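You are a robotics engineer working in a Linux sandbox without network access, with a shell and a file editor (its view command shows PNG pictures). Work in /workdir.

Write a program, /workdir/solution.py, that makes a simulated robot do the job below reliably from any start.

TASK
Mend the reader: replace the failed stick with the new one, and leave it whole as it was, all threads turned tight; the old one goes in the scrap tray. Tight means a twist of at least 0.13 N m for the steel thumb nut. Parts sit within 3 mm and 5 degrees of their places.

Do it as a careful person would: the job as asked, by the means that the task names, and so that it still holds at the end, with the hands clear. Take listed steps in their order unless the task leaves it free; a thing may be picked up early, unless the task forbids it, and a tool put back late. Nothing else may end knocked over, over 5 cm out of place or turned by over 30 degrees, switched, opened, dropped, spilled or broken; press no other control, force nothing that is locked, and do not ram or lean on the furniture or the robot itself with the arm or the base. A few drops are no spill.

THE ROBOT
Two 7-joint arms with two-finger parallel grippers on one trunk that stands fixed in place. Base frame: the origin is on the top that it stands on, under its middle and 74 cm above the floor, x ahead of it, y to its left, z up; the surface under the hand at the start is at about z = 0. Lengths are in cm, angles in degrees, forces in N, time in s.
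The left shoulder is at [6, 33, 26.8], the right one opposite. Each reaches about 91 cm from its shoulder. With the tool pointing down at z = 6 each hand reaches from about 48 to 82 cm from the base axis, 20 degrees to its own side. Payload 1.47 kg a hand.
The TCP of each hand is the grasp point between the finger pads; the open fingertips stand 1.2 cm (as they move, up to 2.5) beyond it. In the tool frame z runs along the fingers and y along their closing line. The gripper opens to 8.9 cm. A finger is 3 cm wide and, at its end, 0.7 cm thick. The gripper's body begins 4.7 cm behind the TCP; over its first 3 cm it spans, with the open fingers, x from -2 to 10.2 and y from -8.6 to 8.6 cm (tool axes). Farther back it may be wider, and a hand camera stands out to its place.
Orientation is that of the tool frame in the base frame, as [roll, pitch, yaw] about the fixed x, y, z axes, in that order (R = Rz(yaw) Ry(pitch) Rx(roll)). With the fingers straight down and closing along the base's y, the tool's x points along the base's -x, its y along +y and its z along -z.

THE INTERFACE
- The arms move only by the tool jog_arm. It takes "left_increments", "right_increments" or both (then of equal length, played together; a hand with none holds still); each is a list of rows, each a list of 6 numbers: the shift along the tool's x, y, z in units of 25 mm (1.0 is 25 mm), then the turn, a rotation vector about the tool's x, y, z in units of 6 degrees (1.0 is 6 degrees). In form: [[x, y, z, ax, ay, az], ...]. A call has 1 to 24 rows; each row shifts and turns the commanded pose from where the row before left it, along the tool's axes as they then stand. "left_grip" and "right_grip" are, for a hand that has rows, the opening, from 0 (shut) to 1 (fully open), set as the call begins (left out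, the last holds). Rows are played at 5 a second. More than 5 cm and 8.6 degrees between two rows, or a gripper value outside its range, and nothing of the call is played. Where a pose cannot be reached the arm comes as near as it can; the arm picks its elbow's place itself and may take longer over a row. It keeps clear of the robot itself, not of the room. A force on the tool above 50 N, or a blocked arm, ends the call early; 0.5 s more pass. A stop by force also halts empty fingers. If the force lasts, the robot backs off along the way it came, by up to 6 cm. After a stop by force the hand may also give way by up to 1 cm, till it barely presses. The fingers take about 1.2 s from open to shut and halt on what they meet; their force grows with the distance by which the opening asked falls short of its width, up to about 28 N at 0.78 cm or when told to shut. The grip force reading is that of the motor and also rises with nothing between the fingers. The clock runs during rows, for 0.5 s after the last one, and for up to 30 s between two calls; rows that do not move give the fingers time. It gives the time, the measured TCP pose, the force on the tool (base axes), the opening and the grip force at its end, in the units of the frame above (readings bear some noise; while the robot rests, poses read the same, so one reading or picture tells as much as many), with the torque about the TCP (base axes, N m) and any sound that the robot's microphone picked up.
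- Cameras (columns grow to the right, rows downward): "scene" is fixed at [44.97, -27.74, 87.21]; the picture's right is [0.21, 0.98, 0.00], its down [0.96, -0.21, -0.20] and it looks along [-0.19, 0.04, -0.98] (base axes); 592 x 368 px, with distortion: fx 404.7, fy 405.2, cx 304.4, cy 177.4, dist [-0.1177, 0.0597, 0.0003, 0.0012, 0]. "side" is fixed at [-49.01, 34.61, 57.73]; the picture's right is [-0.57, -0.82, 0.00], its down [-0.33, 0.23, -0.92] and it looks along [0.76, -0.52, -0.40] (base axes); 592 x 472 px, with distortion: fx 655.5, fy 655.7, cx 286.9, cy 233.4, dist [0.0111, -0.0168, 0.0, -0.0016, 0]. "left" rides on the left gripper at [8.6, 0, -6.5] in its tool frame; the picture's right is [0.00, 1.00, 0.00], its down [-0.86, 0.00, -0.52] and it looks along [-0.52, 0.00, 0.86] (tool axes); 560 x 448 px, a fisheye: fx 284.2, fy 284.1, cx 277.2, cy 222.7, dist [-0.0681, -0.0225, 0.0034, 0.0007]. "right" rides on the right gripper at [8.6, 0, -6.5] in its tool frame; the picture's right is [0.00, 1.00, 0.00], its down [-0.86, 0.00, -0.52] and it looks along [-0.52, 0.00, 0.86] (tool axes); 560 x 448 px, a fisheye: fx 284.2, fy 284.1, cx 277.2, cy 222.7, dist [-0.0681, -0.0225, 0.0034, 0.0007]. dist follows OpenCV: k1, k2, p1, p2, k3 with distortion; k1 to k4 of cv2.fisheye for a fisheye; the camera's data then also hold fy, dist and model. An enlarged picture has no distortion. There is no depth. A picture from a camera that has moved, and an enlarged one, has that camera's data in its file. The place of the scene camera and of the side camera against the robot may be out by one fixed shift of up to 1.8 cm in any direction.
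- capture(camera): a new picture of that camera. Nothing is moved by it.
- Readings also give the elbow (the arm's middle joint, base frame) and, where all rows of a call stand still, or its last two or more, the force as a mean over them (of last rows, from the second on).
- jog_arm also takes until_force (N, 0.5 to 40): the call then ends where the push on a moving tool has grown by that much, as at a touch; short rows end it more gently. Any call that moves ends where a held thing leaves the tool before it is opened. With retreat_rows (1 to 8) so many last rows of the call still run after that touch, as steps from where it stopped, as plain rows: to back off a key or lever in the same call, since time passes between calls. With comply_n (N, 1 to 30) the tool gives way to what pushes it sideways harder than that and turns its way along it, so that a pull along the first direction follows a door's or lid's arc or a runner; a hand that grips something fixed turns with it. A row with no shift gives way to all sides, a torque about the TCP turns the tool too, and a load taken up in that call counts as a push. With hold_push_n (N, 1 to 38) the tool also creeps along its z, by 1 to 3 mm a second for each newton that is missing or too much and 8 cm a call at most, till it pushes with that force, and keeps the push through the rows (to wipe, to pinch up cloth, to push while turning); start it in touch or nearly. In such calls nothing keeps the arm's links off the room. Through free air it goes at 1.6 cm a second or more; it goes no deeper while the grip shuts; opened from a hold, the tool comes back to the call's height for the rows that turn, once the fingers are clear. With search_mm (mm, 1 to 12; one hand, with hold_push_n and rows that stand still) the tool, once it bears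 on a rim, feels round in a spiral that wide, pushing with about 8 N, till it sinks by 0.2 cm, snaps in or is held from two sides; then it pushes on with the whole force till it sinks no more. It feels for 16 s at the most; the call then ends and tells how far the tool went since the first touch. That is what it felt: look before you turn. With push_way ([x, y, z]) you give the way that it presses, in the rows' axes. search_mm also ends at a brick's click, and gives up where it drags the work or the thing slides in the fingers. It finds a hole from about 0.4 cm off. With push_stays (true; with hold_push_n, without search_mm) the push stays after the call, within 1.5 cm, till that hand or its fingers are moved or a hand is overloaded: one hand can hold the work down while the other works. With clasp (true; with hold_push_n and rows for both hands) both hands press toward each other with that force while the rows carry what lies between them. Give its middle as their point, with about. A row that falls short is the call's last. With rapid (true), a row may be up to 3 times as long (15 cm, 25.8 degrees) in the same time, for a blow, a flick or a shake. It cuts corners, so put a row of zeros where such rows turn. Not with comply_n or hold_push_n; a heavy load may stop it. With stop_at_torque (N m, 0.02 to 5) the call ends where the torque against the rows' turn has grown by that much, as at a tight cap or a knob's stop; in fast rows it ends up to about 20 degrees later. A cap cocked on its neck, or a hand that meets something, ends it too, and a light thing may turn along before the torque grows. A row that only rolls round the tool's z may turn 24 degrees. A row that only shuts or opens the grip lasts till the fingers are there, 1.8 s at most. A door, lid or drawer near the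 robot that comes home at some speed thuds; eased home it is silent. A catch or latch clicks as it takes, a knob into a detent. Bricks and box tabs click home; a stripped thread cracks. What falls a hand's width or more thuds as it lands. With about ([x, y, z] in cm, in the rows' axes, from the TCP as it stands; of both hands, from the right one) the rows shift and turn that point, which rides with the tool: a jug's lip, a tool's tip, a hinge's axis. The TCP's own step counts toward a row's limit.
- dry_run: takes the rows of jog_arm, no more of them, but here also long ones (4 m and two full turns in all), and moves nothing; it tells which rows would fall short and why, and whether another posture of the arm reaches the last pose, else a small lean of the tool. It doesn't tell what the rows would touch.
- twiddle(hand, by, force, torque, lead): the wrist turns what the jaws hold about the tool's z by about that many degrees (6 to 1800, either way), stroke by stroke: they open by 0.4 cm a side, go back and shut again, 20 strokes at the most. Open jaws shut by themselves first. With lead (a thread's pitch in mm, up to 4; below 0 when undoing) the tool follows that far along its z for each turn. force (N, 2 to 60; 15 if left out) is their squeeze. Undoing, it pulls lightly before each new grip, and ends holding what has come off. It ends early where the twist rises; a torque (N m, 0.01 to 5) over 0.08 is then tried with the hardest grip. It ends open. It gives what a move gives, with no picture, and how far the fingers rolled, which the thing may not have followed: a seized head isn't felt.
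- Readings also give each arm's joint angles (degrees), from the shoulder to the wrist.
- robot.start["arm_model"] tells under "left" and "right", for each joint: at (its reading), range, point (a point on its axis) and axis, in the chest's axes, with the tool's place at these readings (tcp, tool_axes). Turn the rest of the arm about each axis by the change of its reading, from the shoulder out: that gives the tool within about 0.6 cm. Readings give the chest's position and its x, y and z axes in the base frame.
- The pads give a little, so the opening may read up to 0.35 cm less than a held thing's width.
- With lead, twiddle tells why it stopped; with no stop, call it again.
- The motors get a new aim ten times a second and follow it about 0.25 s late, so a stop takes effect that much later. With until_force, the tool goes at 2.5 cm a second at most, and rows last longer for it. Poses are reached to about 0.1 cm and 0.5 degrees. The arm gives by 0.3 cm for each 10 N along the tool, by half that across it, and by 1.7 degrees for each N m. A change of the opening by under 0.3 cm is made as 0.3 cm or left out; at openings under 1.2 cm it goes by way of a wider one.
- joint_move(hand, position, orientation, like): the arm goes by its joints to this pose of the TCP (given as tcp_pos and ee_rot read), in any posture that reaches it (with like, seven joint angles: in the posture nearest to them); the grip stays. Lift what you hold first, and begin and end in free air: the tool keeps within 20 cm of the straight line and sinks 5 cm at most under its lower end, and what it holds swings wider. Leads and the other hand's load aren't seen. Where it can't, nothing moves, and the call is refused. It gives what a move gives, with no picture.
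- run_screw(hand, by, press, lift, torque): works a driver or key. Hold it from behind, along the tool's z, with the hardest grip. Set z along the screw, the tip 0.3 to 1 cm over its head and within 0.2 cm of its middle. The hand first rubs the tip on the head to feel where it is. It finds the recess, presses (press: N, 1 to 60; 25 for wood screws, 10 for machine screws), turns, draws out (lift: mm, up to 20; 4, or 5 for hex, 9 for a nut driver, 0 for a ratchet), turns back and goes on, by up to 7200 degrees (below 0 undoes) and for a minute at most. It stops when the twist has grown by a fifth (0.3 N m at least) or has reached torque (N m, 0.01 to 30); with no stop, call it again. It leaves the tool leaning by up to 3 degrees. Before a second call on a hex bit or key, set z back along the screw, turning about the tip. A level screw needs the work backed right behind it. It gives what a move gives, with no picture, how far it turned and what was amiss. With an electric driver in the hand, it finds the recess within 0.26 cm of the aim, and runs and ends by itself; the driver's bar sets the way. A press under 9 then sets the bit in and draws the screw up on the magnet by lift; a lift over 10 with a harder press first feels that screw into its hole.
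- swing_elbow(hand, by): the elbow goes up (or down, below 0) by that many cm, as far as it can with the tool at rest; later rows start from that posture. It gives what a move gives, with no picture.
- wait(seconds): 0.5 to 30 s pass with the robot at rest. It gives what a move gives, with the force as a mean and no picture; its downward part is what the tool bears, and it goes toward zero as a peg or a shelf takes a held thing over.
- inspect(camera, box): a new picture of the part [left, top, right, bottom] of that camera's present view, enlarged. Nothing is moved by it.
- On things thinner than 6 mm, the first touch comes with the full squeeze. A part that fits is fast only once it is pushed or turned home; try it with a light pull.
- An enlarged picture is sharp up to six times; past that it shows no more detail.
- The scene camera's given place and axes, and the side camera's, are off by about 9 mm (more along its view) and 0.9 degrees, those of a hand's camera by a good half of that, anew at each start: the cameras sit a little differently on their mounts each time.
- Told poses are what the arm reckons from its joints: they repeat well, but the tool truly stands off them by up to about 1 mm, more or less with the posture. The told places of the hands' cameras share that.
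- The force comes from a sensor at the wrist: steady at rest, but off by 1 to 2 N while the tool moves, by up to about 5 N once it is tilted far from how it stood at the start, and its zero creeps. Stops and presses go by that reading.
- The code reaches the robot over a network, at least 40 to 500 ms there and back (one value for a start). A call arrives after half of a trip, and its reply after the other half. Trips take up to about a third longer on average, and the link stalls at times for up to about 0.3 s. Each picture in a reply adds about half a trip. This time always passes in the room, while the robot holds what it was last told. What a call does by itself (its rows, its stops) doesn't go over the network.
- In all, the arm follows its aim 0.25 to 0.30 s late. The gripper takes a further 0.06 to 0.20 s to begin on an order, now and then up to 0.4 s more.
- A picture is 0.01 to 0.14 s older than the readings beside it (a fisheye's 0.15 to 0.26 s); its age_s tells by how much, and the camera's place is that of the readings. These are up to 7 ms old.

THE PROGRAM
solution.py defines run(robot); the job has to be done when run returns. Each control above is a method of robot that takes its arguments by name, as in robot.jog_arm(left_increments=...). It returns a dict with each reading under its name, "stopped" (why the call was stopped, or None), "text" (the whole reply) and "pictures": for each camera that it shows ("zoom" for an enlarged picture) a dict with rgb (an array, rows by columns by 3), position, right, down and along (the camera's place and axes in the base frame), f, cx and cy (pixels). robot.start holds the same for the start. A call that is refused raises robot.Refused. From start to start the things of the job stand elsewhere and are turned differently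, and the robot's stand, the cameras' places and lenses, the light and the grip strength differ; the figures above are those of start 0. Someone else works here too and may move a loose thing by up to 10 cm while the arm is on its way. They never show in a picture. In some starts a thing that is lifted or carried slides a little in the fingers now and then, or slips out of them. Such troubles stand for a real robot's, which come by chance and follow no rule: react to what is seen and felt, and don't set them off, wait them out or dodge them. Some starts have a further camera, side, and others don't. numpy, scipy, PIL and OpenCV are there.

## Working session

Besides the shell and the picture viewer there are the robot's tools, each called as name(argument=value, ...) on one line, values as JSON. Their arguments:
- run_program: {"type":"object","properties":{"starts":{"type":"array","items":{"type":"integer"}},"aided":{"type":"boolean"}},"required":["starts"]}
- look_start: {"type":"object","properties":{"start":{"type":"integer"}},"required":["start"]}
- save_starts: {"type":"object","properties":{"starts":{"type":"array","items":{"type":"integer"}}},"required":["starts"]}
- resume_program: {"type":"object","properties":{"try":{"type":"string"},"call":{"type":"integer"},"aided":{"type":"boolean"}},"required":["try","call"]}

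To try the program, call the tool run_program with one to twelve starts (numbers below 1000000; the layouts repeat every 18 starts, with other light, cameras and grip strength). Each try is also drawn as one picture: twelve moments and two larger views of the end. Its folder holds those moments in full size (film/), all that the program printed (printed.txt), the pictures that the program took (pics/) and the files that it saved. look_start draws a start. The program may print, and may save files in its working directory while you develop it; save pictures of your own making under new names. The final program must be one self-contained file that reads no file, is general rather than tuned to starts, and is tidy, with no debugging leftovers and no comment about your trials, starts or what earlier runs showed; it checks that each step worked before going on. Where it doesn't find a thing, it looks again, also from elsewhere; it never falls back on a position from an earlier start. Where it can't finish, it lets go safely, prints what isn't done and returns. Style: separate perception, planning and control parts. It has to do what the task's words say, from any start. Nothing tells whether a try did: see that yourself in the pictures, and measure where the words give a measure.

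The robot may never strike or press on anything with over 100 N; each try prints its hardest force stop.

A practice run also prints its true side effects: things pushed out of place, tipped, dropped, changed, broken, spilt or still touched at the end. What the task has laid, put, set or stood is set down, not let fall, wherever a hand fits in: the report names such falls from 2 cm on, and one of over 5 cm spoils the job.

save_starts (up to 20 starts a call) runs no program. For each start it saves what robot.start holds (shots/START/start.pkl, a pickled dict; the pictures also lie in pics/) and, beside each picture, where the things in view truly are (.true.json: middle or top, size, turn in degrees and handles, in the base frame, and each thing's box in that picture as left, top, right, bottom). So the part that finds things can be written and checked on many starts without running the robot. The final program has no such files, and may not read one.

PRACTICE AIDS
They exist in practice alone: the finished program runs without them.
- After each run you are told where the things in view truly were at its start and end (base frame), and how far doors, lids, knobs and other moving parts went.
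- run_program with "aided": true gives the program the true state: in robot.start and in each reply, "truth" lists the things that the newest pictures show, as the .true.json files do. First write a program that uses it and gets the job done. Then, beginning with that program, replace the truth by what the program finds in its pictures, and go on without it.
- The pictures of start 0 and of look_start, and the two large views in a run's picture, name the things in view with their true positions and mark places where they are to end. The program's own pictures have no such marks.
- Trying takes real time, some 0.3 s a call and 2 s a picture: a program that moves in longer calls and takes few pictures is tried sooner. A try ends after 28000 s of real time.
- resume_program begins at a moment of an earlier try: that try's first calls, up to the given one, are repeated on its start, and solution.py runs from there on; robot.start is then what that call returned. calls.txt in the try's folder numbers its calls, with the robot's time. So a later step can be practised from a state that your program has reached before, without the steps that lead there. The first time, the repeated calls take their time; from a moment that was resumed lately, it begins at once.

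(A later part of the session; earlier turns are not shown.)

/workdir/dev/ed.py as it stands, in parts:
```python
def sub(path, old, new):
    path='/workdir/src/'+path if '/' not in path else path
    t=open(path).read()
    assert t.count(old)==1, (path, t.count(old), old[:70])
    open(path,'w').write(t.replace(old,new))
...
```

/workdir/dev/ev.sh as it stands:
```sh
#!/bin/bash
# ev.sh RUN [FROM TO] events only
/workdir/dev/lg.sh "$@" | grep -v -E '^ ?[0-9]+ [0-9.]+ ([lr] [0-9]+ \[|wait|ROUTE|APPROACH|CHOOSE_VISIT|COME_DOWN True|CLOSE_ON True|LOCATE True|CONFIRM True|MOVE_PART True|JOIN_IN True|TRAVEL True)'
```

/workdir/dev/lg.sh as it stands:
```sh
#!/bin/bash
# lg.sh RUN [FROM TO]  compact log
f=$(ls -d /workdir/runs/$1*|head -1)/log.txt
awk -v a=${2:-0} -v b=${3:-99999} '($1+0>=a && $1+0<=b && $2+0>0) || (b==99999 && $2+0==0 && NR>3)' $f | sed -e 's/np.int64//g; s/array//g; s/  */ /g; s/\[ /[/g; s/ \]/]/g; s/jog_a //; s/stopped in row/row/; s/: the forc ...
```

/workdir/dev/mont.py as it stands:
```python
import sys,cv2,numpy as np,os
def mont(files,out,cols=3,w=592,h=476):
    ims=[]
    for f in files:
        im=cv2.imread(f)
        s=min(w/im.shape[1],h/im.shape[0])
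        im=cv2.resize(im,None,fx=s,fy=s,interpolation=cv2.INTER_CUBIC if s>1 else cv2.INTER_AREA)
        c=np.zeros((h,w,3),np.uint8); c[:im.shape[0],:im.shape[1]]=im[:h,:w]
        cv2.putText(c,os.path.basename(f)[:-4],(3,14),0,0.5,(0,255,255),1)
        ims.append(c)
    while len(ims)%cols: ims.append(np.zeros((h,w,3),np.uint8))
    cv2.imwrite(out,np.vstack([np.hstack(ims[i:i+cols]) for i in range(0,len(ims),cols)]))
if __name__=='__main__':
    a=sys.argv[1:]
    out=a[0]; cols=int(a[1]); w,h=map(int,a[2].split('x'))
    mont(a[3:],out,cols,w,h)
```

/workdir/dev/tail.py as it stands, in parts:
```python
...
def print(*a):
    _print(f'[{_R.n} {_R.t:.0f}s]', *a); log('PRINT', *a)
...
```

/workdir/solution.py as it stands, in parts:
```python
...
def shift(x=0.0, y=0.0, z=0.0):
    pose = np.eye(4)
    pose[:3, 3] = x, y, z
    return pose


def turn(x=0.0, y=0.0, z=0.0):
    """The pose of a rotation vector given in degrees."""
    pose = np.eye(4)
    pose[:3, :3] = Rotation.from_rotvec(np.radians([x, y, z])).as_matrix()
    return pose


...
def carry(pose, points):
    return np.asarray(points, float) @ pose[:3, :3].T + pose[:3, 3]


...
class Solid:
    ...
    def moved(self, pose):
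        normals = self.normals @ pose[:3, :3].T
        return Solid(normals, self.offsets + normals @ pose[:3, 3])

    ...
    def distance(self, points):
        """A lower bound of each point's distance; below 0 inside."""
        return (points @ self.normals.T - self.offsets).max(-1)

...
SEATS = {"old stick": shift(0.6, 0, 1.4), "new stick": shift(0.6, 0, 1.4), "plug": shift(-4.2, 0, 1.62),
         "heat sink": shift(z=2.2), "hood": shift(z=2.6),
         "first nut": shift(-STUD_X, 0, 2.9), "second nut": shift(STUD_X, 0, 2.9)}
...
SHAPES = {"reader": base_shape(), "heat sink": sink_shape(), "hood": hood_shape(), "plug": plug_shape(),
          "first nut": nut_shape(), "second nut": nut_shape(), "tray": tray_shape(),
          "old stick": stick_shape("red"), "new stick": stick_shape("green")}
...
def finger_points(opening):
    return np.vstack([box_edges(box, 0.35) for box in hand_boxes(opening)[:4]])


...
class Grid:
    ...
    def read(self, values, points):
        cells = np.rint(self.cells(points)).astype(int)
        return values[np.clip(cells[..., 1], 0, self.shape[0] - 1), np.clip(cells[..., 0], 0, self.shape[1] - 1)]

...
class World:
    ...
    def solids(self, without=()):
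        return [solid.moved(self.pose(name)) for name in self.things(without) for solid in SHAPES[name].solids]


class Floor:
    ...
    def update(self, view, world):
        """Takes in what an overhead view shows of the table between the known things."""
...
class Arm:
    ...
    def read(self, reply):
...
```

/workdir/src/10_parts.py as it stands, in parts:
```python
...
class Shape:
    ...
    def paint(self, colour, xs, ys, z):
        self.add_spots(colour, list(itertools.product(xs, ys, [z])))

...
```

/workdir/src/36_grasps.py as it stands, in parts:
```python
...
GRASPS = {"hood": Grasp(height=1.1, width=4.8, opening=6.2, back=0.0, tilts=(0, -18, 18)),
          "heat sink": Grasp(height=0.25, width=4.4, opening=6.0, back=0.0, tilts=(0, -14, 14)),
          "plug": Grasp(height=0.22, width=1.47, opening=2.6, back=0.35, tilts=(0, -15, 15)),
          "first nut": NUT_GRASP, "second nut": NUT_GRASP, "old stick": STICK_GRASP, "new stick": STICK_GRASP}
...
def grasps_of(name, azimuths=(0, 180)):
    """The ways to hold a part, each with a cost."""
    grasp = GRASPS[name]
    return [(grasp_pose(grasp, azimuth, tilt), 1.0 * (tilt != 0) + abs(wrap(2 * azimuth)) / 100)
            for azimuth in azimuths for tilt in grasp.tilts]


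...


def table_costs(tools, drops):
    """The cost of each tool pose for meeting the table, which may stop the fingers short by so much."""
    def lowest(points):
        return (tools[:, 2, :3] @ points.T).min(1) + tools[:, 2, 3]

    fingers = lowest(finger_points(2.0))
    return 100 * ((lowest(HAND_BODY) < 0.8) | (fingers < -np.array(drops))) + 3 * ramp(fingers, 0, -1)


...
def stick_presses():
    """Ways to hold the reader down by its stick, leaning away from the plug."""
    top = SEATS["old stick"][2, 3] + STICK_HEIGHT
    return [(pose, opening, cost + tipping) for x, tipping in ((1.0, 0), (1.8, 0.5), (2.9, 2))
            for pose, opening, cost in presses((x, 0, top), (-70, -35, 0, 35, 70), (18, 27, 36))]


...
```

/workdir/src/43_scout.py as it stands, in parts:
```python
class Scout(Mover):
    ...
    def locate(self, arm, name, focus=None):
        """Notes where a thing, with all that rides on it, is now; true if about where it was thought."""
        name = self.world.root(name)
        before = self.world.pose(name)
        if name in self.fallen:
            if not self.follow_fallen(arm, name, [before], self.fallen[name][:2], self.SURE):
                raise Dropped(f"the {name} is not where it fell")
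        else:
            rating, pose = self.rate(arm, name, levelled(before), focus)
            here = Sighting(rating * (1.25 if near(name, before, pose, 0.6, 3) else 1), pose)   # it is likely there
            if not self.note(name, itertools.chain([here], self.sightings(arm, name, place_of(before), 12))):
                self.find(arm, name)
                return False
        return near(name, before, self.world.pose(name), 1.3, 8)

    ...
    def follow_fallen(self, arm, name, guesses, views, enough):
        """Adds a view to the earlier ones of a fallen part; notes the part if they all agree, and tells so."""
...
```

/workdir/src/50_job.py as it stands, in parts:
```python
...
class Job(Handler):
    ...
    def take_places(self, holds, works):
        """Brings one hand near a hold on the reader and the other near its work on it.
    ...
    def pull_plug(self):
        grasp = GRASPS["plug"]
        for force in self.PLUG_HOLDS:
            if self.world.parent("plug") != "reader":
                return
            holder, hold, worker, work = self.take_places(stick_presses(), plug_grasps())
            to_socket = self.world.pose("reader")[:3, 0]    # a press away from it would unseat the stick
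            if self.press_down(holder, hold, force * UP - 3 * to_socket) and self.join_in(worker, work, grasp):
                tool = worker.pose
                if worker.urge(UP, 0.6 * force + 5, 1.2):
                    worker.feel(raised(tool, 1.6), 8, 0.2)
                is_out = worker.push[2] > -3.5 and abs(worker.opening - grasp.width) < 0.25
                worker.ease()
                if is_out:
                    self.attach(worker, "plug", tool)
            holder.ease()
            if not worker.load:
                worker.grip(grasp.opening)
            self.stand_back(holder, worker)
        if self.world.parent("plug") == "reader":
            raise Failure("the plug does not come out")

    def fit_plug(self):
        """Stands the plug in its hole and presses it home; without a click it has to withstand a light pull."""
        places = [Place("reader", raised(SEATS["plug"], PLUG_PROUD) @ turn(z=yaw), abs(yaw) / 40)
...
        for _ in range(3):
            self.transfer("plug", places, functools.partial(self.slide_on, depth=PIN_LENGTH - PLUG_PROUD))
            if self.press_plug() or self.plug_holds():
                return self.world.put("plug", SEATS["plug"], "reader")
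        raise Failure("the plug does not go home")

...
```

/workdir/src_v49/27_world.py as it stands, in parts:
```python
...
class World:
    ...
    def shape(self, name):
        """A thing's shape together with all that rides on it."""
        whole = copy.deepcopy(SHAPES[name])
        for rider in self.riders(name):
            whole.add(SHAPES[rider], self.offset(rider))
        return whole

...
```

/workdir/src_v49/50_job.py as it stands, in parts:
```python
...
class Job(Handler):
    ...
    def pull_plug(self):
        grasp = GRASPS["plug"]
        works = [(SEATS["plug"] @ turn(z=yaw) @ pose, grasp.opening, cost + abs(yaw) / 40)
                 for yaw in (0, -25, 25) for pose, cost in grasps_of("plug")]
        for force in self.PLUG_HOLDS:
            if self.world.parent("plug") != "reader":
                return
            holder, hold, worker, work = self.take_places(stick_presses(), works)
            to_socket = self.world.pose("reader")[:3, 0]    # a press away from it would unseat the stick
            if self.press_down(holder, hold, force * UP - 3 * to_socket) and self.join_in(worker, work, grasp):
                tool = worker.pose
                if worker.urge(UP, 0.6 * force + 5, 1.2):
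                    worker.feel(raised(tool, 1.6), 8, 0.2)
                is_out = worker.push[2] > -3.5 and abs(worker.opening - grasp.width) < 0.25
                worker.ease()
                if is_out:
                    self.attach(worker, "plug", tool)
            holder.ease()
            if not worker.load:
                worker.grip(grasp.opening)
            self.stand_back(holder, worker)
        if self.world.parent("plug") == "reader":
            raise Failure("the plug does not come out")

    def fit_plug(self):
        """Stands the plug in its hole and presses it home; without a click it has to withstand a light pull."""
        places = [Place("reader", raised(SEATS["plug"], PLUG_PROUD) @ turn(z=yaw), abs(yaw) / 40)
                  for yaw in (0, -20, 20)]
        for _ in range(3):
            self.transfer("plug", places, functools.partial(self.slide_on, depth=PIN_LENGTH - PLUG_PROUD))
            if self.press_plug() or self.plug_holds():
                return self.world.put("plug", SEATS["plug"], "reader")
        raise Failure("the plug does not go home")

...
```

```bash
cd /workdir && cat src/10_parts.py
```

```text
# ======================================================================================
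# Part models.  Each part's frame lies under its middle, x along it; the reader's x
# points to the socket.
# ======================================================================================

STUD_X, STUD_TOP, PLATE_TOP = 8.0, 3.9, 1.2
NUTS = ("first nut", "second nut")
SEATS = {"old stick": shift(0.6, 0, 1.4), "new stick": shift(0.6, 0, 1.4), "plug": shift(-4.2, 0, 1.62),
         "heat sink": shift(z=2.2), "hood": shift(z=2.6),
         "first nut": shift(-STUD_X, 0, 2.9), "second nut": shift(STUD_X, 0, 2.9)}
THREAD_LENGTH = 0.5     # a nut that has run off its thread rests this much above its seat
PLUG_PROUD = 0.16       # a plug that has not snapped in stands this much above its seat
STICK_TRAVEL = 0.57     # a stick lifts out this far behind its seat
NUT_HEIGHT, STICK_HEIGHT, PLUG_HEIGHT, PIN_LENGTH, TRAY_FLOOR = 1.1, 0.8, 1.225, 0.8, 0.4


class Shape:
    """What the cameras can see of a part: edges, round rods, solids and coloured spots.

    face: the height of the face by which it is best known from above.
    repeat: the turn after which it looks the same, 0 for a round part.
    echoes: shifts along x that bring some of its edges onto others.
    telltales: the colours without which it is something else.
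    """

    def __init__(self, face, repeat, spacing=0.2, echoes=(), telltales=()):
        self.face, self.repeat, self.spacing, self.echoes, self.telltales = face, repeat, spacing, echoes, telltales
        self.points, self.tangents, self.weights = np.zeros((0, 3)), np.zeros((0, 3)), np.zeros(0)
        self.rods, self.blocks, self.solids, self.spots = [], [], [], {}

    @property
    def radius(self):
        return np.linalg.norm(self.points[:, :2], axis=1).max()

    def _add(self, points, tangents, weight):
        self.points = np.vstack([self.points, points])
        self.tangents = np.vstack([self.tangents, tangents])
        self.weights = np.r_[self.weights, np.full(len(points), weight)]

    def line(self, start, end, weight=1.0, trim=0.1):
        start, end = np.array(start, float), np.array(end, float)
        length, way = np.linalg.norm(end - start), unit(end - start)
        count = max(2, round((length - 2 * trim) / self.spacing))
        steps = trim + (np.arange(count) + 0.5) / count * (length - 2 * trim)
        self._add(start + steps[:, None] * way, np.tile(way, (count, 1)), weight)

    def loop(self, outline, z, weight=1.0, trim=0.1, sides=None):
        for side in range(len(outline)) if sides is None else sides:
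            self.line([*outline[side], z], [*outline[(side + 1) % len(outline)], z], weight, trim)

    def circle(self, x, y, z, radius, weight=1.0):
        ring = polygon(0, 0, 1, max(16, round(2 * np.pi * radius / self.spacing)), 4)
        self._add(np.c_[[x, y] + radius * ring, np.full(len(ring), z)],
                  np.c_[-ring[:, 1], ring[:, 0], np.zeros(len(ring))], weight)

    def rod(self, x, y, radius, bottom, top, weight=1.0):
        self.rods.append((np.array([x, y]), radius, bottom, top, weight))
        self.block(polygon(x, y, radius - 0.005), bottom, top)

    def block(self, outline, bottom, top):
        self.blocks.append((outline, bottom, top))
        self.solids.append(Solid.prism(outline, bottom, top))

    def slab(self, outline, bottom, top, trim=0.1):
        self.loop(outline, top, trim=trim)
        self.block(outline, bottom, top)

    def add_spots(self, colour, spots):
        self.spots[colour] = np.vstack([self.spots.get(colour, np.zeros((0, 3))), spots])

    def paint(self, colour, xs, ys, z):
        self.add_spots(colour, list(itertools.product(xs, ys, [z])))

    def paint_round(self, colour, radius, z):
        self.add_spots(colour, np.c_[polygon(0, 0, radius + 0.02, 8), np.full(8, z)])

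    def corners(self):
        return np.vstack([np.c_[outline, np.full(len(outline), z)]
                          for outline, bottom, top in self.blocks for z in (bottom, top)])

    def edges_for(self, eye):
        """All edge points with their tangents and weights; a rod's sides depend on the eye."""
        points, tangents, weights = [self.points], [self.tangents], [self.weights]
        for middle, radius, bottom, top, weight in self.rods:
            toward = eye[:2] - middle
            if weight and np.linalg.norm(toward) > 4 * radius:
                heights = np.linspace(bottom + 0.1, top - 0.1, 8)
                for side in (-1, 1):
                    angle = np.arctan2(toward[1], toward[0]) + side * np.arccos(radius / np.linalg.norm(toward))
                    foot = middle + radius * np.array([np.cos(angle), np.sin(angle)])
                    points.append(np.c_[np.tile(foot, (8, 1)), heights])
                    tangents.append(np.tile([0.0, 0.0, 1.0], (8, 1)))
                    weights.append(np.full(8, weight))
        return np.vstack(points), np.vstack(tangents), np.concatenate(weights)

    def add(self, other, pose):
        """Takes in another shape that stands upright at this pose."""
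        rotation, (x, y, z) = pose[:2, :2].T, place_of(pose)
        self.points = np.vstack([self.points, carry(pose, other.points)])
        self.tangents = np.vstack([self.tangents, other.tangents @ pose[:3, :3].T])
        self.weights = np.r_[self.weights, other.weights]
        self.rods += [(middle @ rotation + [x, y], radius, bottom + z, top + z, weight)
                      for middle, radius, bottom, top, weight in other.rods]
        for outline, bottom, top in other.blocks:
            self.block(outline @ rotation + [x, y], bottom + z, top + z)
        for colour, spots in other.spots.items():
            self.add_spots(colour, carry(pose, spots))
        if other.radius > self.radius / 2 and other.face + z > self.face:
            self.face, self.repeat = other.face + z, min(self.repeat, other.repeat)


def base_shape():
    shape = Shape(PLATE_TOP, 360)
    shape.slab(rectangle(-9.4, 9.4, 3.3), 0, PLATE_TOP - 0.01)
    shape.loop(rectangle(-3.4, 6.6, 2.4), PLATE_TOP)
    shape.slab(rectangle(4.0, 4.8, 1.3), PLATE_TOP, 1.92)
    shape.paint("blue", np.linspace(-2.5, 6, 6), (-1.9, 1.9), PLATE_TOP)
    shape.paint("grey", np.linspace(-8.5, 8.5, 6), (-2.85, 2.85), PLATE_TOP)
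    for x in (-STUD_X, STUD_X):
        shape.slab(polygon(x, 0, 0.6, 6, 30), PLATE_TOP, 2.2, trim=0.05)
        shape.rod(x, 0, 0.25, 2.2, STUD_TOP - 0.15)
        shape.block(polygon(x, 0, 0.17), STUD_TOP - 0.15, STUD_TOP)
    return shape


def sink_shape():
    shape = Shape(0.4, 180)
    shape.slab(rectangle(-9, 9, 2.2), 0, 0.4, trim=0.25)
    shape.loop(rectangle(-9, 9, 2.2), 0, 0.3, trim=0.25)
    shape.loop(rectangle(-3.1, 3.1, 2.15), 1.7, 0.5, sides=(0, 2))
    shape.block(rectangle(-3.1, 3.1, 2.15), 0.4, 1.7)
    for side in (-1, 1):
        shape.circle(side * STUD_X, 0, 0.4, 0.295)
        shape.circle(side * 4.2, 0, 0.4, 0.85)
    shape.paint("grey", (-7, -6, 6, 7), (-1.5, 1.5), 0.4)
    return shape


def hood_shape():
    shape = Shape(2.4, 180)
    shape.slab(rectangle(-5.55, 5.55, 2.4), 0, 2.4, trim=0.2)
    shape.loop(rectangle(-2, 2, 2), 2.4)
    shape.slab(rectangle(-9, 9, 1.4), 0, 0.3, trim=0.2)
    shape.loop(rectangle(-9, 9, 1.4), 0, 0.3, trim=0.2)
    for side in (-1, 1):
        shape.circle(side * STUD_X, 0, 0.3, 0.295)
    shape.paint("blue", (-4.8, -3.8, -2.8, 2.8, 3.8, 4.8), (-1.6, 0, 1.6), 2.4)
    shape.paint("dark", (-1.3, 0, 1.3), (-1.3, 0, 1.3), 2.4)
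    return shape


def nut_shape():
    shape = Shape(NUT_HEIGHT, 0, spacing=0.1)
    shape.circle(0, 0, NUT_HEIGHT, 1.02, 0.5)
    shape.circle(0, 0, NUT_HEIGHT, 0.28)
    shape.block(polygon(0, 0, 1.0), 0, NUT_HEIGHT)
    shape.paint("grey", (-0.5, 0.5), (-0.5, 0.5), NUT_HEIGHT)
    return shape


def plug_shape():
    shape = Shape(PLUG_HEIGHT, 0, spacing=0.1)
    for z, radius, weight in ((PLUG_HEIGHT, 0.68, 0.5), (1.135, 0.74, 0.5), (0, 0.74, 0.5), (-PIN_LENGTH, 0.14, 0.3)):
        shape.circle(0, 0, z, radius, weight)
    shape.block(polygon(0, 0, 0.67), 1.135, PLUG_HEIGHT - 0.01)
    shape.rod(0, 0, 0.74, 0, 1.13)
    shape.rod(0, 0, 0.25, -0.55, 0, 0.5)
    shape.block(polygon(0, 0, 0.13), -PIN_LENGTH, -0.55)
    shape.paint("yellow", (-0.3, 0, 0.3), (-0.3, 0, 0.3), PLUG_HEIGHT)
    return shape


def fallen_nut_shape():
    shape = Shape(NUT_HEIGHT, 0, spacing=0.1)
    shape.rod(0, 0, 1.06, 0.08, NUT_HEIGHT - 0.08)
    shape.block(polygon(0, 0, 0.95), 0, NUT_HEIGHT)
    for z, paint in ((0, -0.04), (NUT_HEIGHT, NUT_HEIGHT)):
        shape.circle(0, 0, z, 1.02, 0.5)
        shape.circle(0, 0, z, 0.28)
        shape.paint("grey", (-0.5, 0.5), (-0.5, 0.5), paint)
    return shape


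def fallen_plug_shape():
    shape = plug_shape()
    for radius, z in ((0.75, 0.3), (0.75, 0.9), (0.25, -0.5)):
        shape.paint_round("yellow", radius, z)
    return shape


def stick_shape(label):
    shape = Shape(STICK_HEIGHT, 360, spacing=0.15, echoes=(-0.8, -0.4, 0.4, 0.8), telltales=(label, "copper"))
    shape.slab(rectangle(-3.4, 3.4, 1.1), 0, STICK_HEIGHT - 0.01)
    shape.loop(rectangle(-3.0, 3.0, 0.95), STICK_HEIGHT - 0.01)
    shape.loop(rectangle(-4.38, -3.4, 1.1), 0.22, 2.2, sides=(0, 2, 3))      # only the ends show which way it lies
    shape.loop(rectangle(3.4, 3.82, 1.0), 0.22, 2.2, sides=(0, 1, 2))
    shape.block(rectangle(-4.38, -3.4, 1.1), 0.1, 0.22)
    shape.block(rectangle(3.4, 3.82, 1.0), 0.1, 0.22)
    shape.paint(label, (-2.75, 2.75), (-0.6, 0, 0.6), STICK_HEIGHT)
    shape.paint("copper", (-3.2, 3.2), (-0.6, 0, 0.6), STICK_HEIGHT)
    shape.paint("green", (-4.2, -3.9), (-0.7, 0, 0.7), 0.22)
    return shape


def tray_shape():
    shape = Shape(2.2, 180, spacing=0.3)
    shape.loop(rectangle(-6.5, 6.5, 3.75), 2.2, trim=1.0)
    shape.block(rectangle(-6.3, 6.3, 3.55), 0, TRAY_FLOOR)
    for side in (-1, 1):
        shape.block(rectangle(-6.4, 6.4, 0.15) + [0, side * 3.5], 0, 2.1)
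        shape.block(rectangle(-0.15, 0.15, 3.6) + [side * 6.25, 0], 0, 2.1)
    shape.paint("red", np.linspace(-5.5, 5.5, 6), (-2.8, 2.8), 2.2)
    shape.paint("red", (-5.5, 5.5), (-1, 1), 2.2)
    return shape


SHAPES = {"reader": base_shape(), "heat sink": sink_shape(), "hood": hood_shape(), "plug": plug_shape(),
          "first nut": nut_shape(), "second nut": nut_shape(), "tray": tray_shape(),
          "old stick": stick_shape("red"), "new stick": stick_shape("green")}


def aslant(name, lean):
    """A round part that leans by this angle about its y, with a rim on the table."""
    radius, height = (0.75, PLUG_HEIGHT) if name == "plug" else (1.06, NUT_HEIGHT)
    sine, cosine = np.abs([np.sin(np.radians(lean)), np.cos(np.radians(lean))])
    return shift(z=radius * sine + height / 2 * cosine) @ turn(y=lean) @ shift(z=-height / 2)


UPRIGHT = np.eye(4)
FALLEN_SHAPES = {**SHAPES, "plug": fallen_plug_shape(), **dict.fromkeys(NUTS, fallen_nut_shape())}
RESTS = {**dict.fromkeys(SHAPES, [UPRIGHT]),        # the ways in which a part may lie after a fall
         **{nut: [UPRIGHT, aslant(nut, -90)] for nut in NUTS},
         "plug": [UPRIGHT, aslant("plug", -90), aslant("plug", 180)]}


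def finger_reach(opening):
    """How far the fingertips stand beyond the TCP."""
    return np.sqrt(5.5 ** 2 - (opening / 2 - 0.9) ** 2) - 3.0


def hand_boxes(opening):
    """The hand as boxes (x, y, z) in the tool frame: four for the fingers, then the rest."""
    tip, half = finger_reach(opening), opening / 2
    knuckle = 5.3 + 0.38 * opening
    boxes = []
    for side in (-1, 1):
        boxes.append(((-1.6, 1.6), sorted((side * half, side * (half + 0.75))), (tip - 4.7, tip)))
        boxes.append(((-0.9, 0.9), sorted((side * half, side * (half + 1.6))), (tip - 4.7, tip - 1.15)))
    return boxes + [((-1.8, 1.8), (-half - 2.2, half + 2.2), (-5.0, tip - 3.8)),
                    ((-1.8, 1.8), (-knuckle, knuckle), (-8.5, -4.0)),
                    ((-2.9, 2.9), (-5.2, 5.2), (-8.5, -4.7)),
                    ((-3.8, 3.8), (-5.3, 5.3), (-18.5, -8.5)),
                    ((-5.7, -3.4), (-2.2, 2.2), (-12.7, -8.5)),
                    ((3.8, 8.0), (-0.6, 0.6), (-14.0, -8.5)),
                    ((7.4, 11.2), (-1.8, 1.8), (-10.5, -6.8)),
                    ((-3.9, 3.9), (-3.9, 3.9), (-29.5, -18.5))]


def hand_solids(tool, opening):
    return [Solid.box(*box).moved(tool) for box in hand_boxes(opening)]


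def box_edges(box, spacing):
    """Points along a box's edges."""
    axes = [np.linspace(low, high, int((high - low) / spacing) + 2) for low, high in box]
    grid = np.array(list(itertools.product(*axes)))
    return grid[sum(np.isin(grid[:, k], box[k]) * 1 for k in range(3)) >= 2]


def finger_points(opening):
    return np.vstack([box_edges(box, 0.35) for box in hand_boxes(opening)[:4]])


def hand_points(opening):
    return np.vstack([box_edges(box, 1.2) for box in hand_boxes(opening)])
```

```bash
cd /workdir && grep -n "offsets = np.array(list" src/46_handler.py && grep -n "slid = " src/46_handler.py && cat > /tmp/e3.py <<'EOF'
exec(open('/workdir/dev/ed.py').read())
sub('36_grasps.py', '''def table_costs(tools, drops):''', '''def plug_grasps():
    """Ways to hold the plug in its hole, the open fingers clear of the stick: (tool, opening, cost)."""
    opening, stick = GRASPS["plug"].opening, SHAPES["old stick"].solids[0].moved(SEATS["old stick"])
    options = [(SEATS["plug"] @ turn(z=yaw) @ shift(-back) @ pose, opening, cost + abs(yaw) / 40 + back)
               for yaw, back in ((0, 0), *itertools.product((-25, 25), (0, 0.45))) for pose, cost in grasps_of("plug")]
    return [option for option in options if stick.distance(carry(option[0], finger_points(opening))).min() > 0.1]


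def table_costs(tools, drops):''')
sub('50_job.py', '''        works = [(SEATS["plug"] @ turn(z=yaw) @ pose, grasp.opening, cost + abs(yaw) / 40)
                 for yaw in (0, -25, 25) for pose, cost in grasps_of("plug")]
''', '')
sub('50_job.py', 'self.take_places(stick_presses(), works)', 'self.take_places(stick_presses(), plug_grasps())')
sub('50_job.py', 'for yaw in (0, -20, 20)]', 'for yaw in (0, -12, 12)]')
EOF
python3 /tmp/e3.py && python3 dev/build.py final && python3 - <<'EOF'
import importlib.util, numpy as np, itertools
s=importlib.util.spec_from_file_location('s','/workdir/solution.py'); m=importlib.util.module_from_spec(s); s.loader.exec_module(m)
globals().update(m.__dict__)
stick=SHAPES["old stick"].solids[0].moved(SEATS["old stick"])
for yaw,back in ((0,0),(25,0),(25,.45),(-25,0),(-25,.45)):
    print(yaw,back,[round(float(stick.distance(carry(SEATS["plug"]@turn(z=yaw)@shift(-back)@p,finger_points(2.6))).min()),2) for p,c in grasps_of('plug')])
print(len(plug_grasps()))
EOF
```

```text
112:                offsets = np.array(list(itertools.product((0, -5, 5), (-7, 7))))
124:        slid = (0.4, 0.08, 0.3, 0, 5, 0), 1.03
0 0 [0.2, 0.46, 0.2, 0.2, 0.2, 0.46]
25 0 [-0.28, 0.33, -0.24, -0.28, -0.24, 0.33]
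25 0.45 [0.02, 0.46, 0.07, 0.02, 0.07, 0.46]
-25 0 [-0.28, 0.33, -0.24, -0.28, -0.24, 0.33]
-25 0.45 [0.02, 0.46, 0.07, 0.02, 0.07, 0.46]
14
```

```bash
cd /workdir && a=$(grep "===== 15" runs/049_start129/log.txt | awk '{print $1}'); b=$(grep "===== 16" runs/049_start129/log.txt | awk '{print $1}'); dev/ev.sh 049_start129 $a $b | grep -v "joint \|FALLEN .* 1 0\." | cut -c1-170; echo ---; grep -n "PRINT" runs/049_start135/log.txt | cut -c1-150
```

```text
 608 1182.5 REFIT hood on reader True rating 0.97 moved [-0.01 0.01 0 0.11 0.05 -0.08] ERR [-0.04 -0.01 -0.01] yaw 0.4 tilt 0
 608 1182.5 ===== 15 put the first nut on
 611 1188.5 RATE first nut left 0.98 [25.29 -10.5 0] yaw -123.0 moved [0.04 0.05 0 0 0 0] ERR [-0.01 0 -0.05] yaw 55.0 tilt 0
 618 1207.2 RATE reader left 0.66 [25.7 4.86 0.01] yaw -93.7 moved [0.13 0.01 0.01 0 -0.03 -0.19] ERR [0 -0.24 -0.04] yaw -0.7 tilt 0
 619 1207.2 REFIT first nut on left True rating 0.98 moved [0.03 0.01 -0.02 -0.03 0.58 0] ERR [0 0.08 -0.04] yaw 54.7 tilt 1
 659 1279.2 THREAD_ON False
 659 1279.2 START_NUT (False, np.float64(0.96), [([34.2, -10.6, 0.6], 0), ([25.2, -3.5, 5.0], 1)])
 660 1280.6 MOVE_PART False cpu 1.5
 662 1282.7 RATE reader left 0.68 [25.71 5.11 0] yaw -93.7 moved [-0.25 0 0 0 0.02 0.01] ERR [0.01 0.01 -0.05] yaw -0.7 tilt 0
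 663 1282.7 REFIT first nut on left True rating 0.98 moved [0.11 0.01 -0.08 -0.04 -1.52 0] ERR [-0.1 0.19 -0.12] yaw 54.1 tilt 1
 669 1295.8 THREAD_ON True
 671 1298.5 START_NUT (np.True_, np.float64(-0.13), [([34.2, -10.6, 0.6], 0), ([25.2, -3.1, 3.9], 0)])
 674 1301.3 RATE reader left 0.71 [25.67 4.96 -0.05] yaw -93.9 moved [0.16 -0.03 -0.05 -0.03 0 -0.15] ERR [-0.03 0.06 -0.1] yaw 0.1 tilt 0
 675 1301.3 REFIT first nut on reader True rating 0.95 moved [0.04 -0.02 0 0 0.02 0] ERR [-0.05 0.11 0] yaw 53.1 tilt 0
 675 1301.3 ===== 16 tighten the first nut
---
920: 589 1184.8 PRINT Trouble: the hood slipped out of the fingers; looking for it.
950: 601 1214.6 PRINT Trouble: the hood is not where it fell; looking for it.
980: 613 1246.6 PRINT Trouble: the hood is not where it fell; looking for it.
1011: 625 1279.0 PRINT Trouble: the hood is not where it fell; looking for it.
1437: 932 1929.2 PRINT The reader is mended.
```

```bash
cd /workdir && sed -i 's/itertools.product((-25, 25), (0, 0.45))/itertools.product((-25, 25), (0, 0.56))/' src/36_grasps.py && dev/ev.sh 049_start135 585 660 | grep -v "joint " | awk '!seen[$1 $3 $5 $6]++' | cut -c1-170
```

```text
 589 1184.8 FAIL in travel the hood slipped out of the fingers
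 589 1184.8 FAIL in move_part the hood slipped out of the fingers
 589 1184.8 PRINT Trouble: the hood slipped out of the fingers; looking for it.
 592 1188.7 SEARCH_FALLEN hood [15.84 -16.74] 4 [([14.3, -15.2, 1.2], 0)]
 593 1188.7 FALLEN hood 1 0.77 [14.31 -15.24 0.01] yaw 135.6 lean 0.1 ERR [0.01 -0.04 0.01] yaw -0.4 tilt 0
 595 1188.7 FALLEN hood 1 0.77 [14.31 -15.24 0.01] yaw 135.6 lean 0.2 ERR [0.01 -0.04 0.01] yaw -0.4 tilt 0
 596 1188.7 FALLEN hood 1 0.51 [14.91 -15.88 1.12] yaw 134.5 lean 9.1 ERR [0.44 -0.6 1.11] yaw -1.5 tilt 0
 596 1188.7 FALLEN hood 1 0.76 [14.32 -15.24 0.01] yaw 135.6 lean 0.1 ERR [0.02 -0.04 0.01] yaw -0.4 tilt 0
 598 1204.4 FALLEN hood 2 0.77 [14.33 -15.26 0.02] yaw 135.6 lean 0.1 ERR [0.02 -0.05 0.02] yaw -0.4 tilt 0
 598 1204.4 FALLEN hood 2 0.00 [17.61 -18.51 0.67] yaw 137.1 lean 17.9 ERR [3.09 -3.02 0.61] yaw 1.1 tilt 0
 598 1204.4 FIND_FALLEN hood cpu 12.4
 601 1214.6 FALLEN hood 3 0.34 [14.33 -15.25 0.02] yaw 135.6 lean 0.1 ERR [0.03 -0.05 0.02] yaw -0.4 tilt 0
 601 1214.6 FAIL in locate the hood is not where it fell
 601 1214.6 FAIL in move_part the hood is not where it fell
 601 1214.6 PRINT Trouble: the hood is not where it fell; looking for it.
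 604 1221.0 SEARCH_FALLEN hood [14.33 -15.26] 4 [([14.3, -15.2, 1.2], 0)]
 605 1221.0 FALLEN hood 1 0.96 [14.28 -15.21 0.01] yaw 135.6 lean 0.2 ERR [-0.02 -0.02 0.01] yaw -0.4 tilt 0
 607 1221.0 FALLEN hood 1 0.92 [14.28 -15.22 0.01] yaw 135.6 lean 0.1 ERR [-0.02 -0.02 0.01] yaw -0.4 tilt 0
 608 1221.0 FALLEN hood 1 0.92 [14.29 -15.21 0.02] yaw 135.6 lean 0.2 ERR [-0.01 -0.02 0.02] yaw -0.4 tilt 0
 610 1236.3 FALLEN hood 2 0.96 [14.3 -15.24 0.02] yaw 135.6 lean 0.1 ERR [0 -0.03 0.02] yaw -0.4 tilt 0
 610 1236.3 FIND_FALLEN hood cpu 12.2
 613 1246.6 FALLEN hood 3 0.38 [14.31 -15.24 0.02] yaw 135.6 lean 0.1 ERR [0.01 -0.04 0.02] yaw -0.4 tilt 0
 613 1246.6 FAIL in locate the hood is not where it fell
 613 1246.6 FAIL in move_part the hood is not where it fell
 613 1246.6 PRINT Trouble: the hood is not where it fell; looking for it.
 616 1253.3 SEARCH_FALLEN hood [14.3 -15.24] 4 [([14.3, -15.2, 1.2], 0)]
 617 1253.3 FALLEN hood 1 0.92 [14.3 -15.23 0.01] yaw 135.6 lean 0.1 ERR [0.01 -0.03 0.01] yaw -0.4 tilt 0
 619 1253.3 FALLEN hood 1 0.94 [14.3 -15.23 0] yaw 135.6 lean 0.1 ERR [0 -0.03 0] yaw -0.4 tilt 0
 620 1253.3 FALLEN hood 1 0.92 [14.31 -15.21 0] yaw 135.6 lean 0.2 ERR [0.01 -0.02 0] yaw -0.4 tilt 0
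 622 1268.5 FALLEN hood 2 0.94 [14.31 -15.24 0.02] yaw 135.6 lean 0.1 ERR [0.01 -0.04 0.02] yaw -0.4 tilt 0
 622 1268.5 FIND_FALLEN hood cpu 12.0
 625 1279.0 FALLEN hood 3 0.40 [14.31 -15.24 0.01] yaw 135.6 lean 0.1 ERR [0.01 -0.04 0.01] yaw -0.4 tilt 0
 625 1279.0 FAIL in locate the hood is not where it fell
 625 1279.0 FAIL in move_part the hood is not where it fell
 625 1279.0 PRINT Trouble: the hood is not where it fell; looking for it.
 628 1285.6 SEARCH_FALLEN hood [14.31 -15.24] 4 [([14.3, -15.2, 1.2], 0)]
 629 1285.6 FALLEN hood 1 0.94 [14.3 -15.22 0] yaw 135.6 lean 0.1 ERR [0 -0.02 0] yaw -0.4 tilt 0
 631 1285.6 FALLEN hood 1 0.95 [14.3 -15.21 0] yaw 135.6 lean 0.2 ERR [0 -0.01 0] yaw -0.4 tilt 0
 632 1285.6 FALLEN hood 1 0.93 [14.3 -15.21 0] yaw 135.6 lean 0.2 ERR [0 -0.01 0] yaw -0.4 tilt 0
 634 1300.6 FALLEN hood 2 0.94 [14.32 -15.24 0.05] yaw 135.7 lean 0.1 ERR [0.02 -0.04 0.05] yaw -0.3 tilt 0
 634 1300.6 FIND_FALLEN hood cpu 11.7
 642 1334.7 FALLEN hood 3 0.94 [14.32 -15.23 0.04] yaw 135.6 lean 0.3 ERR [0.02 -0.03 0.04] yaw -0.4 tilt 0
 649 1357.0 REFIT hood on right True rating 0.84 moved [0.01 -0.02 -0.4 0.07 -1.83 -0.06] ERR [-0.02 -0.03 -0.02] yaw 0.1 tilt 2
 653 1364.2 SET_DOWN True
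 656 1367.4 REFIT hood on None True rating 0.95 moved [-0.03 -0.05 0 0.03 -0.09 -0.08] ERR [-0.02 -0.08 0] yaw 0.1 tilt 0
 659 1371.6 RATE hood right 0.95 [34.99 -37.39 0] yaw -81.8 moved [0.02 0 0 0 0 0.07] ERR [-0.01 -0.09 0] yaw 0.2 tilt 0
```

```bash
cd /workdir && python3 dev/mont.py dev/m.png 3 520x400 runs/049_start135/o_0598.jpg runs/049_start135/o_0601.jpg runs/049_start135/o_0613.jpg runs/049_start135/o_0625.jpg runs/049_start135/o_0642.jpg runs/049_start135/o_0610.jpg; dev/lg.sh 049_start135 598 601 | cut -c1-200
```

```text
 598 1204.4 FALLEN hood 2 0.77 [14.33 -15.26 0.02] yaw 135.6 lean 0.1 ERR [0.02 -0.05 0.02] yaw -0.4 tilt 0
 598 1204.4 FALLEN hood 2 0.00 [17.61 -18.51 0.67] yaw 137.1 lean 17.9 ERR [3.09 -3.02 0.61] yaw 1.1 tilt 0
 598 1204.4 FIND_FALLEN hood cpu 12.4
 598 1204.4 CHOOSE_VISIT ('left', (7)) cpu 1.1
 599 1210.3 l 1 [0 0 0 0 0 0] grip=6.2 -> [14.31, -15.3, 12.05] [-179.9, 0.1, 25.0] F [0.9, -0.3, 0.4] T [0.04, 0.12, -0.02] w 6.21 
 599 1210.3 ROUTE ('left', ([13.88, -14.82, 7.68]), 'top 12.1 cost 1.1')
 599 1210.3 APPROACH (([81., 0., -1., 98., -0., 82., 36.]), '1.1')
 600 1214.6 l 17 [0.06 -0.37 4.36 8.97 -14.77 68.58] -> [13.87, -14.8, 7.63] [179.8, 14.9, -44.5] F [0.5, -0.4, -0.4] T [0.08, 0.09, -0.03] w 6.21 q [86 24 -9 111 14 59 24] 
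 600 1214.6 TRAVEL True
 601 1214.6 FALLEN hood 3 0.34 [14.33 -15.25 0.02] yaw 135.6 lean 0.1 ERR [0.03 -0.05 0.02] yaw -0.4 tilt 0
 601 1214.6 FAIL in locate the hood is not where it fell
 601 1214.6 FAIL in move_part the hood is not where it fell
 601 1214.6 PRINT Trouble: the hood is not where it fell; looking for it.
```

View /workdir/dev/m.png

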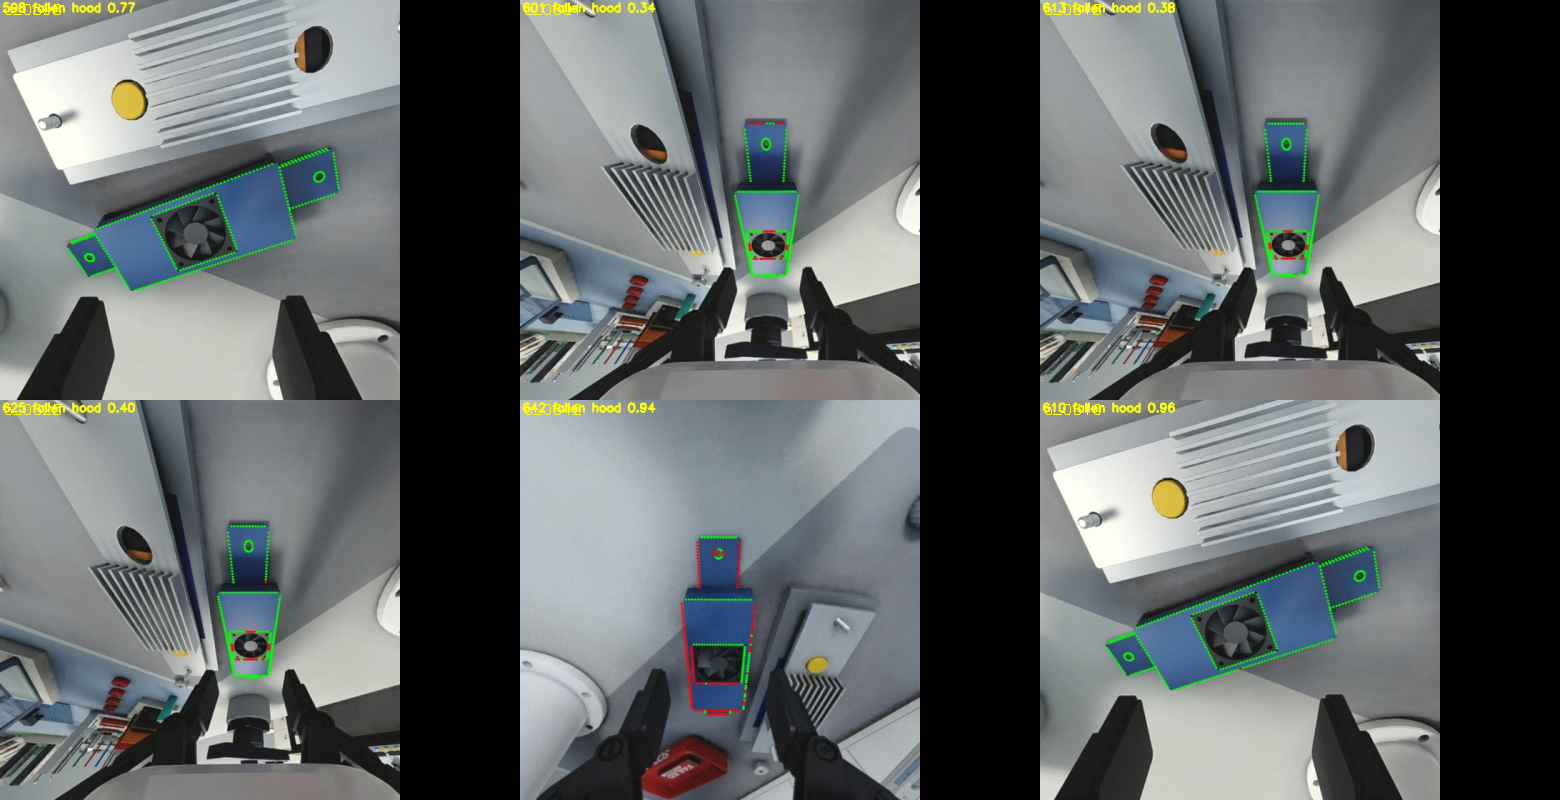

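```bash
cd /workdir && cat > /tmp/e4.py <<'EOF'
exec(open('/workdir/dev/ed.py').read())
sub('43_scout.py', '''        if name in self.fallen:
            if not self.follow_fallen(arm, name, [before], self.fallen[name][:2], self.SURE):''', '''        if name in self.fallen:     # two views agree on it already, and glare may pale it in this one
            if not self.follow_fallen(arm, name, [before], self.fallen[name][:2], 0.55 * self.SURE):''')
sub('10_parts.py', '''    shape.paint("dark", (-1.3, 0, 1.3)''', '''    shape.paint("blue", (-6.9, -6.3, 6.3, 6.9), (-0.9, 0.9), 0.3)
    shape.paint("dark", (-1.3, 0, 1.3)''')
EOF
python3 /tmp/e4.py && python3 dev/undefined.py; python3 dev/build.py stop=99 && cp -r src src_v50
```

```text
undefined {}
attrs set()
unused []
long lines []
```

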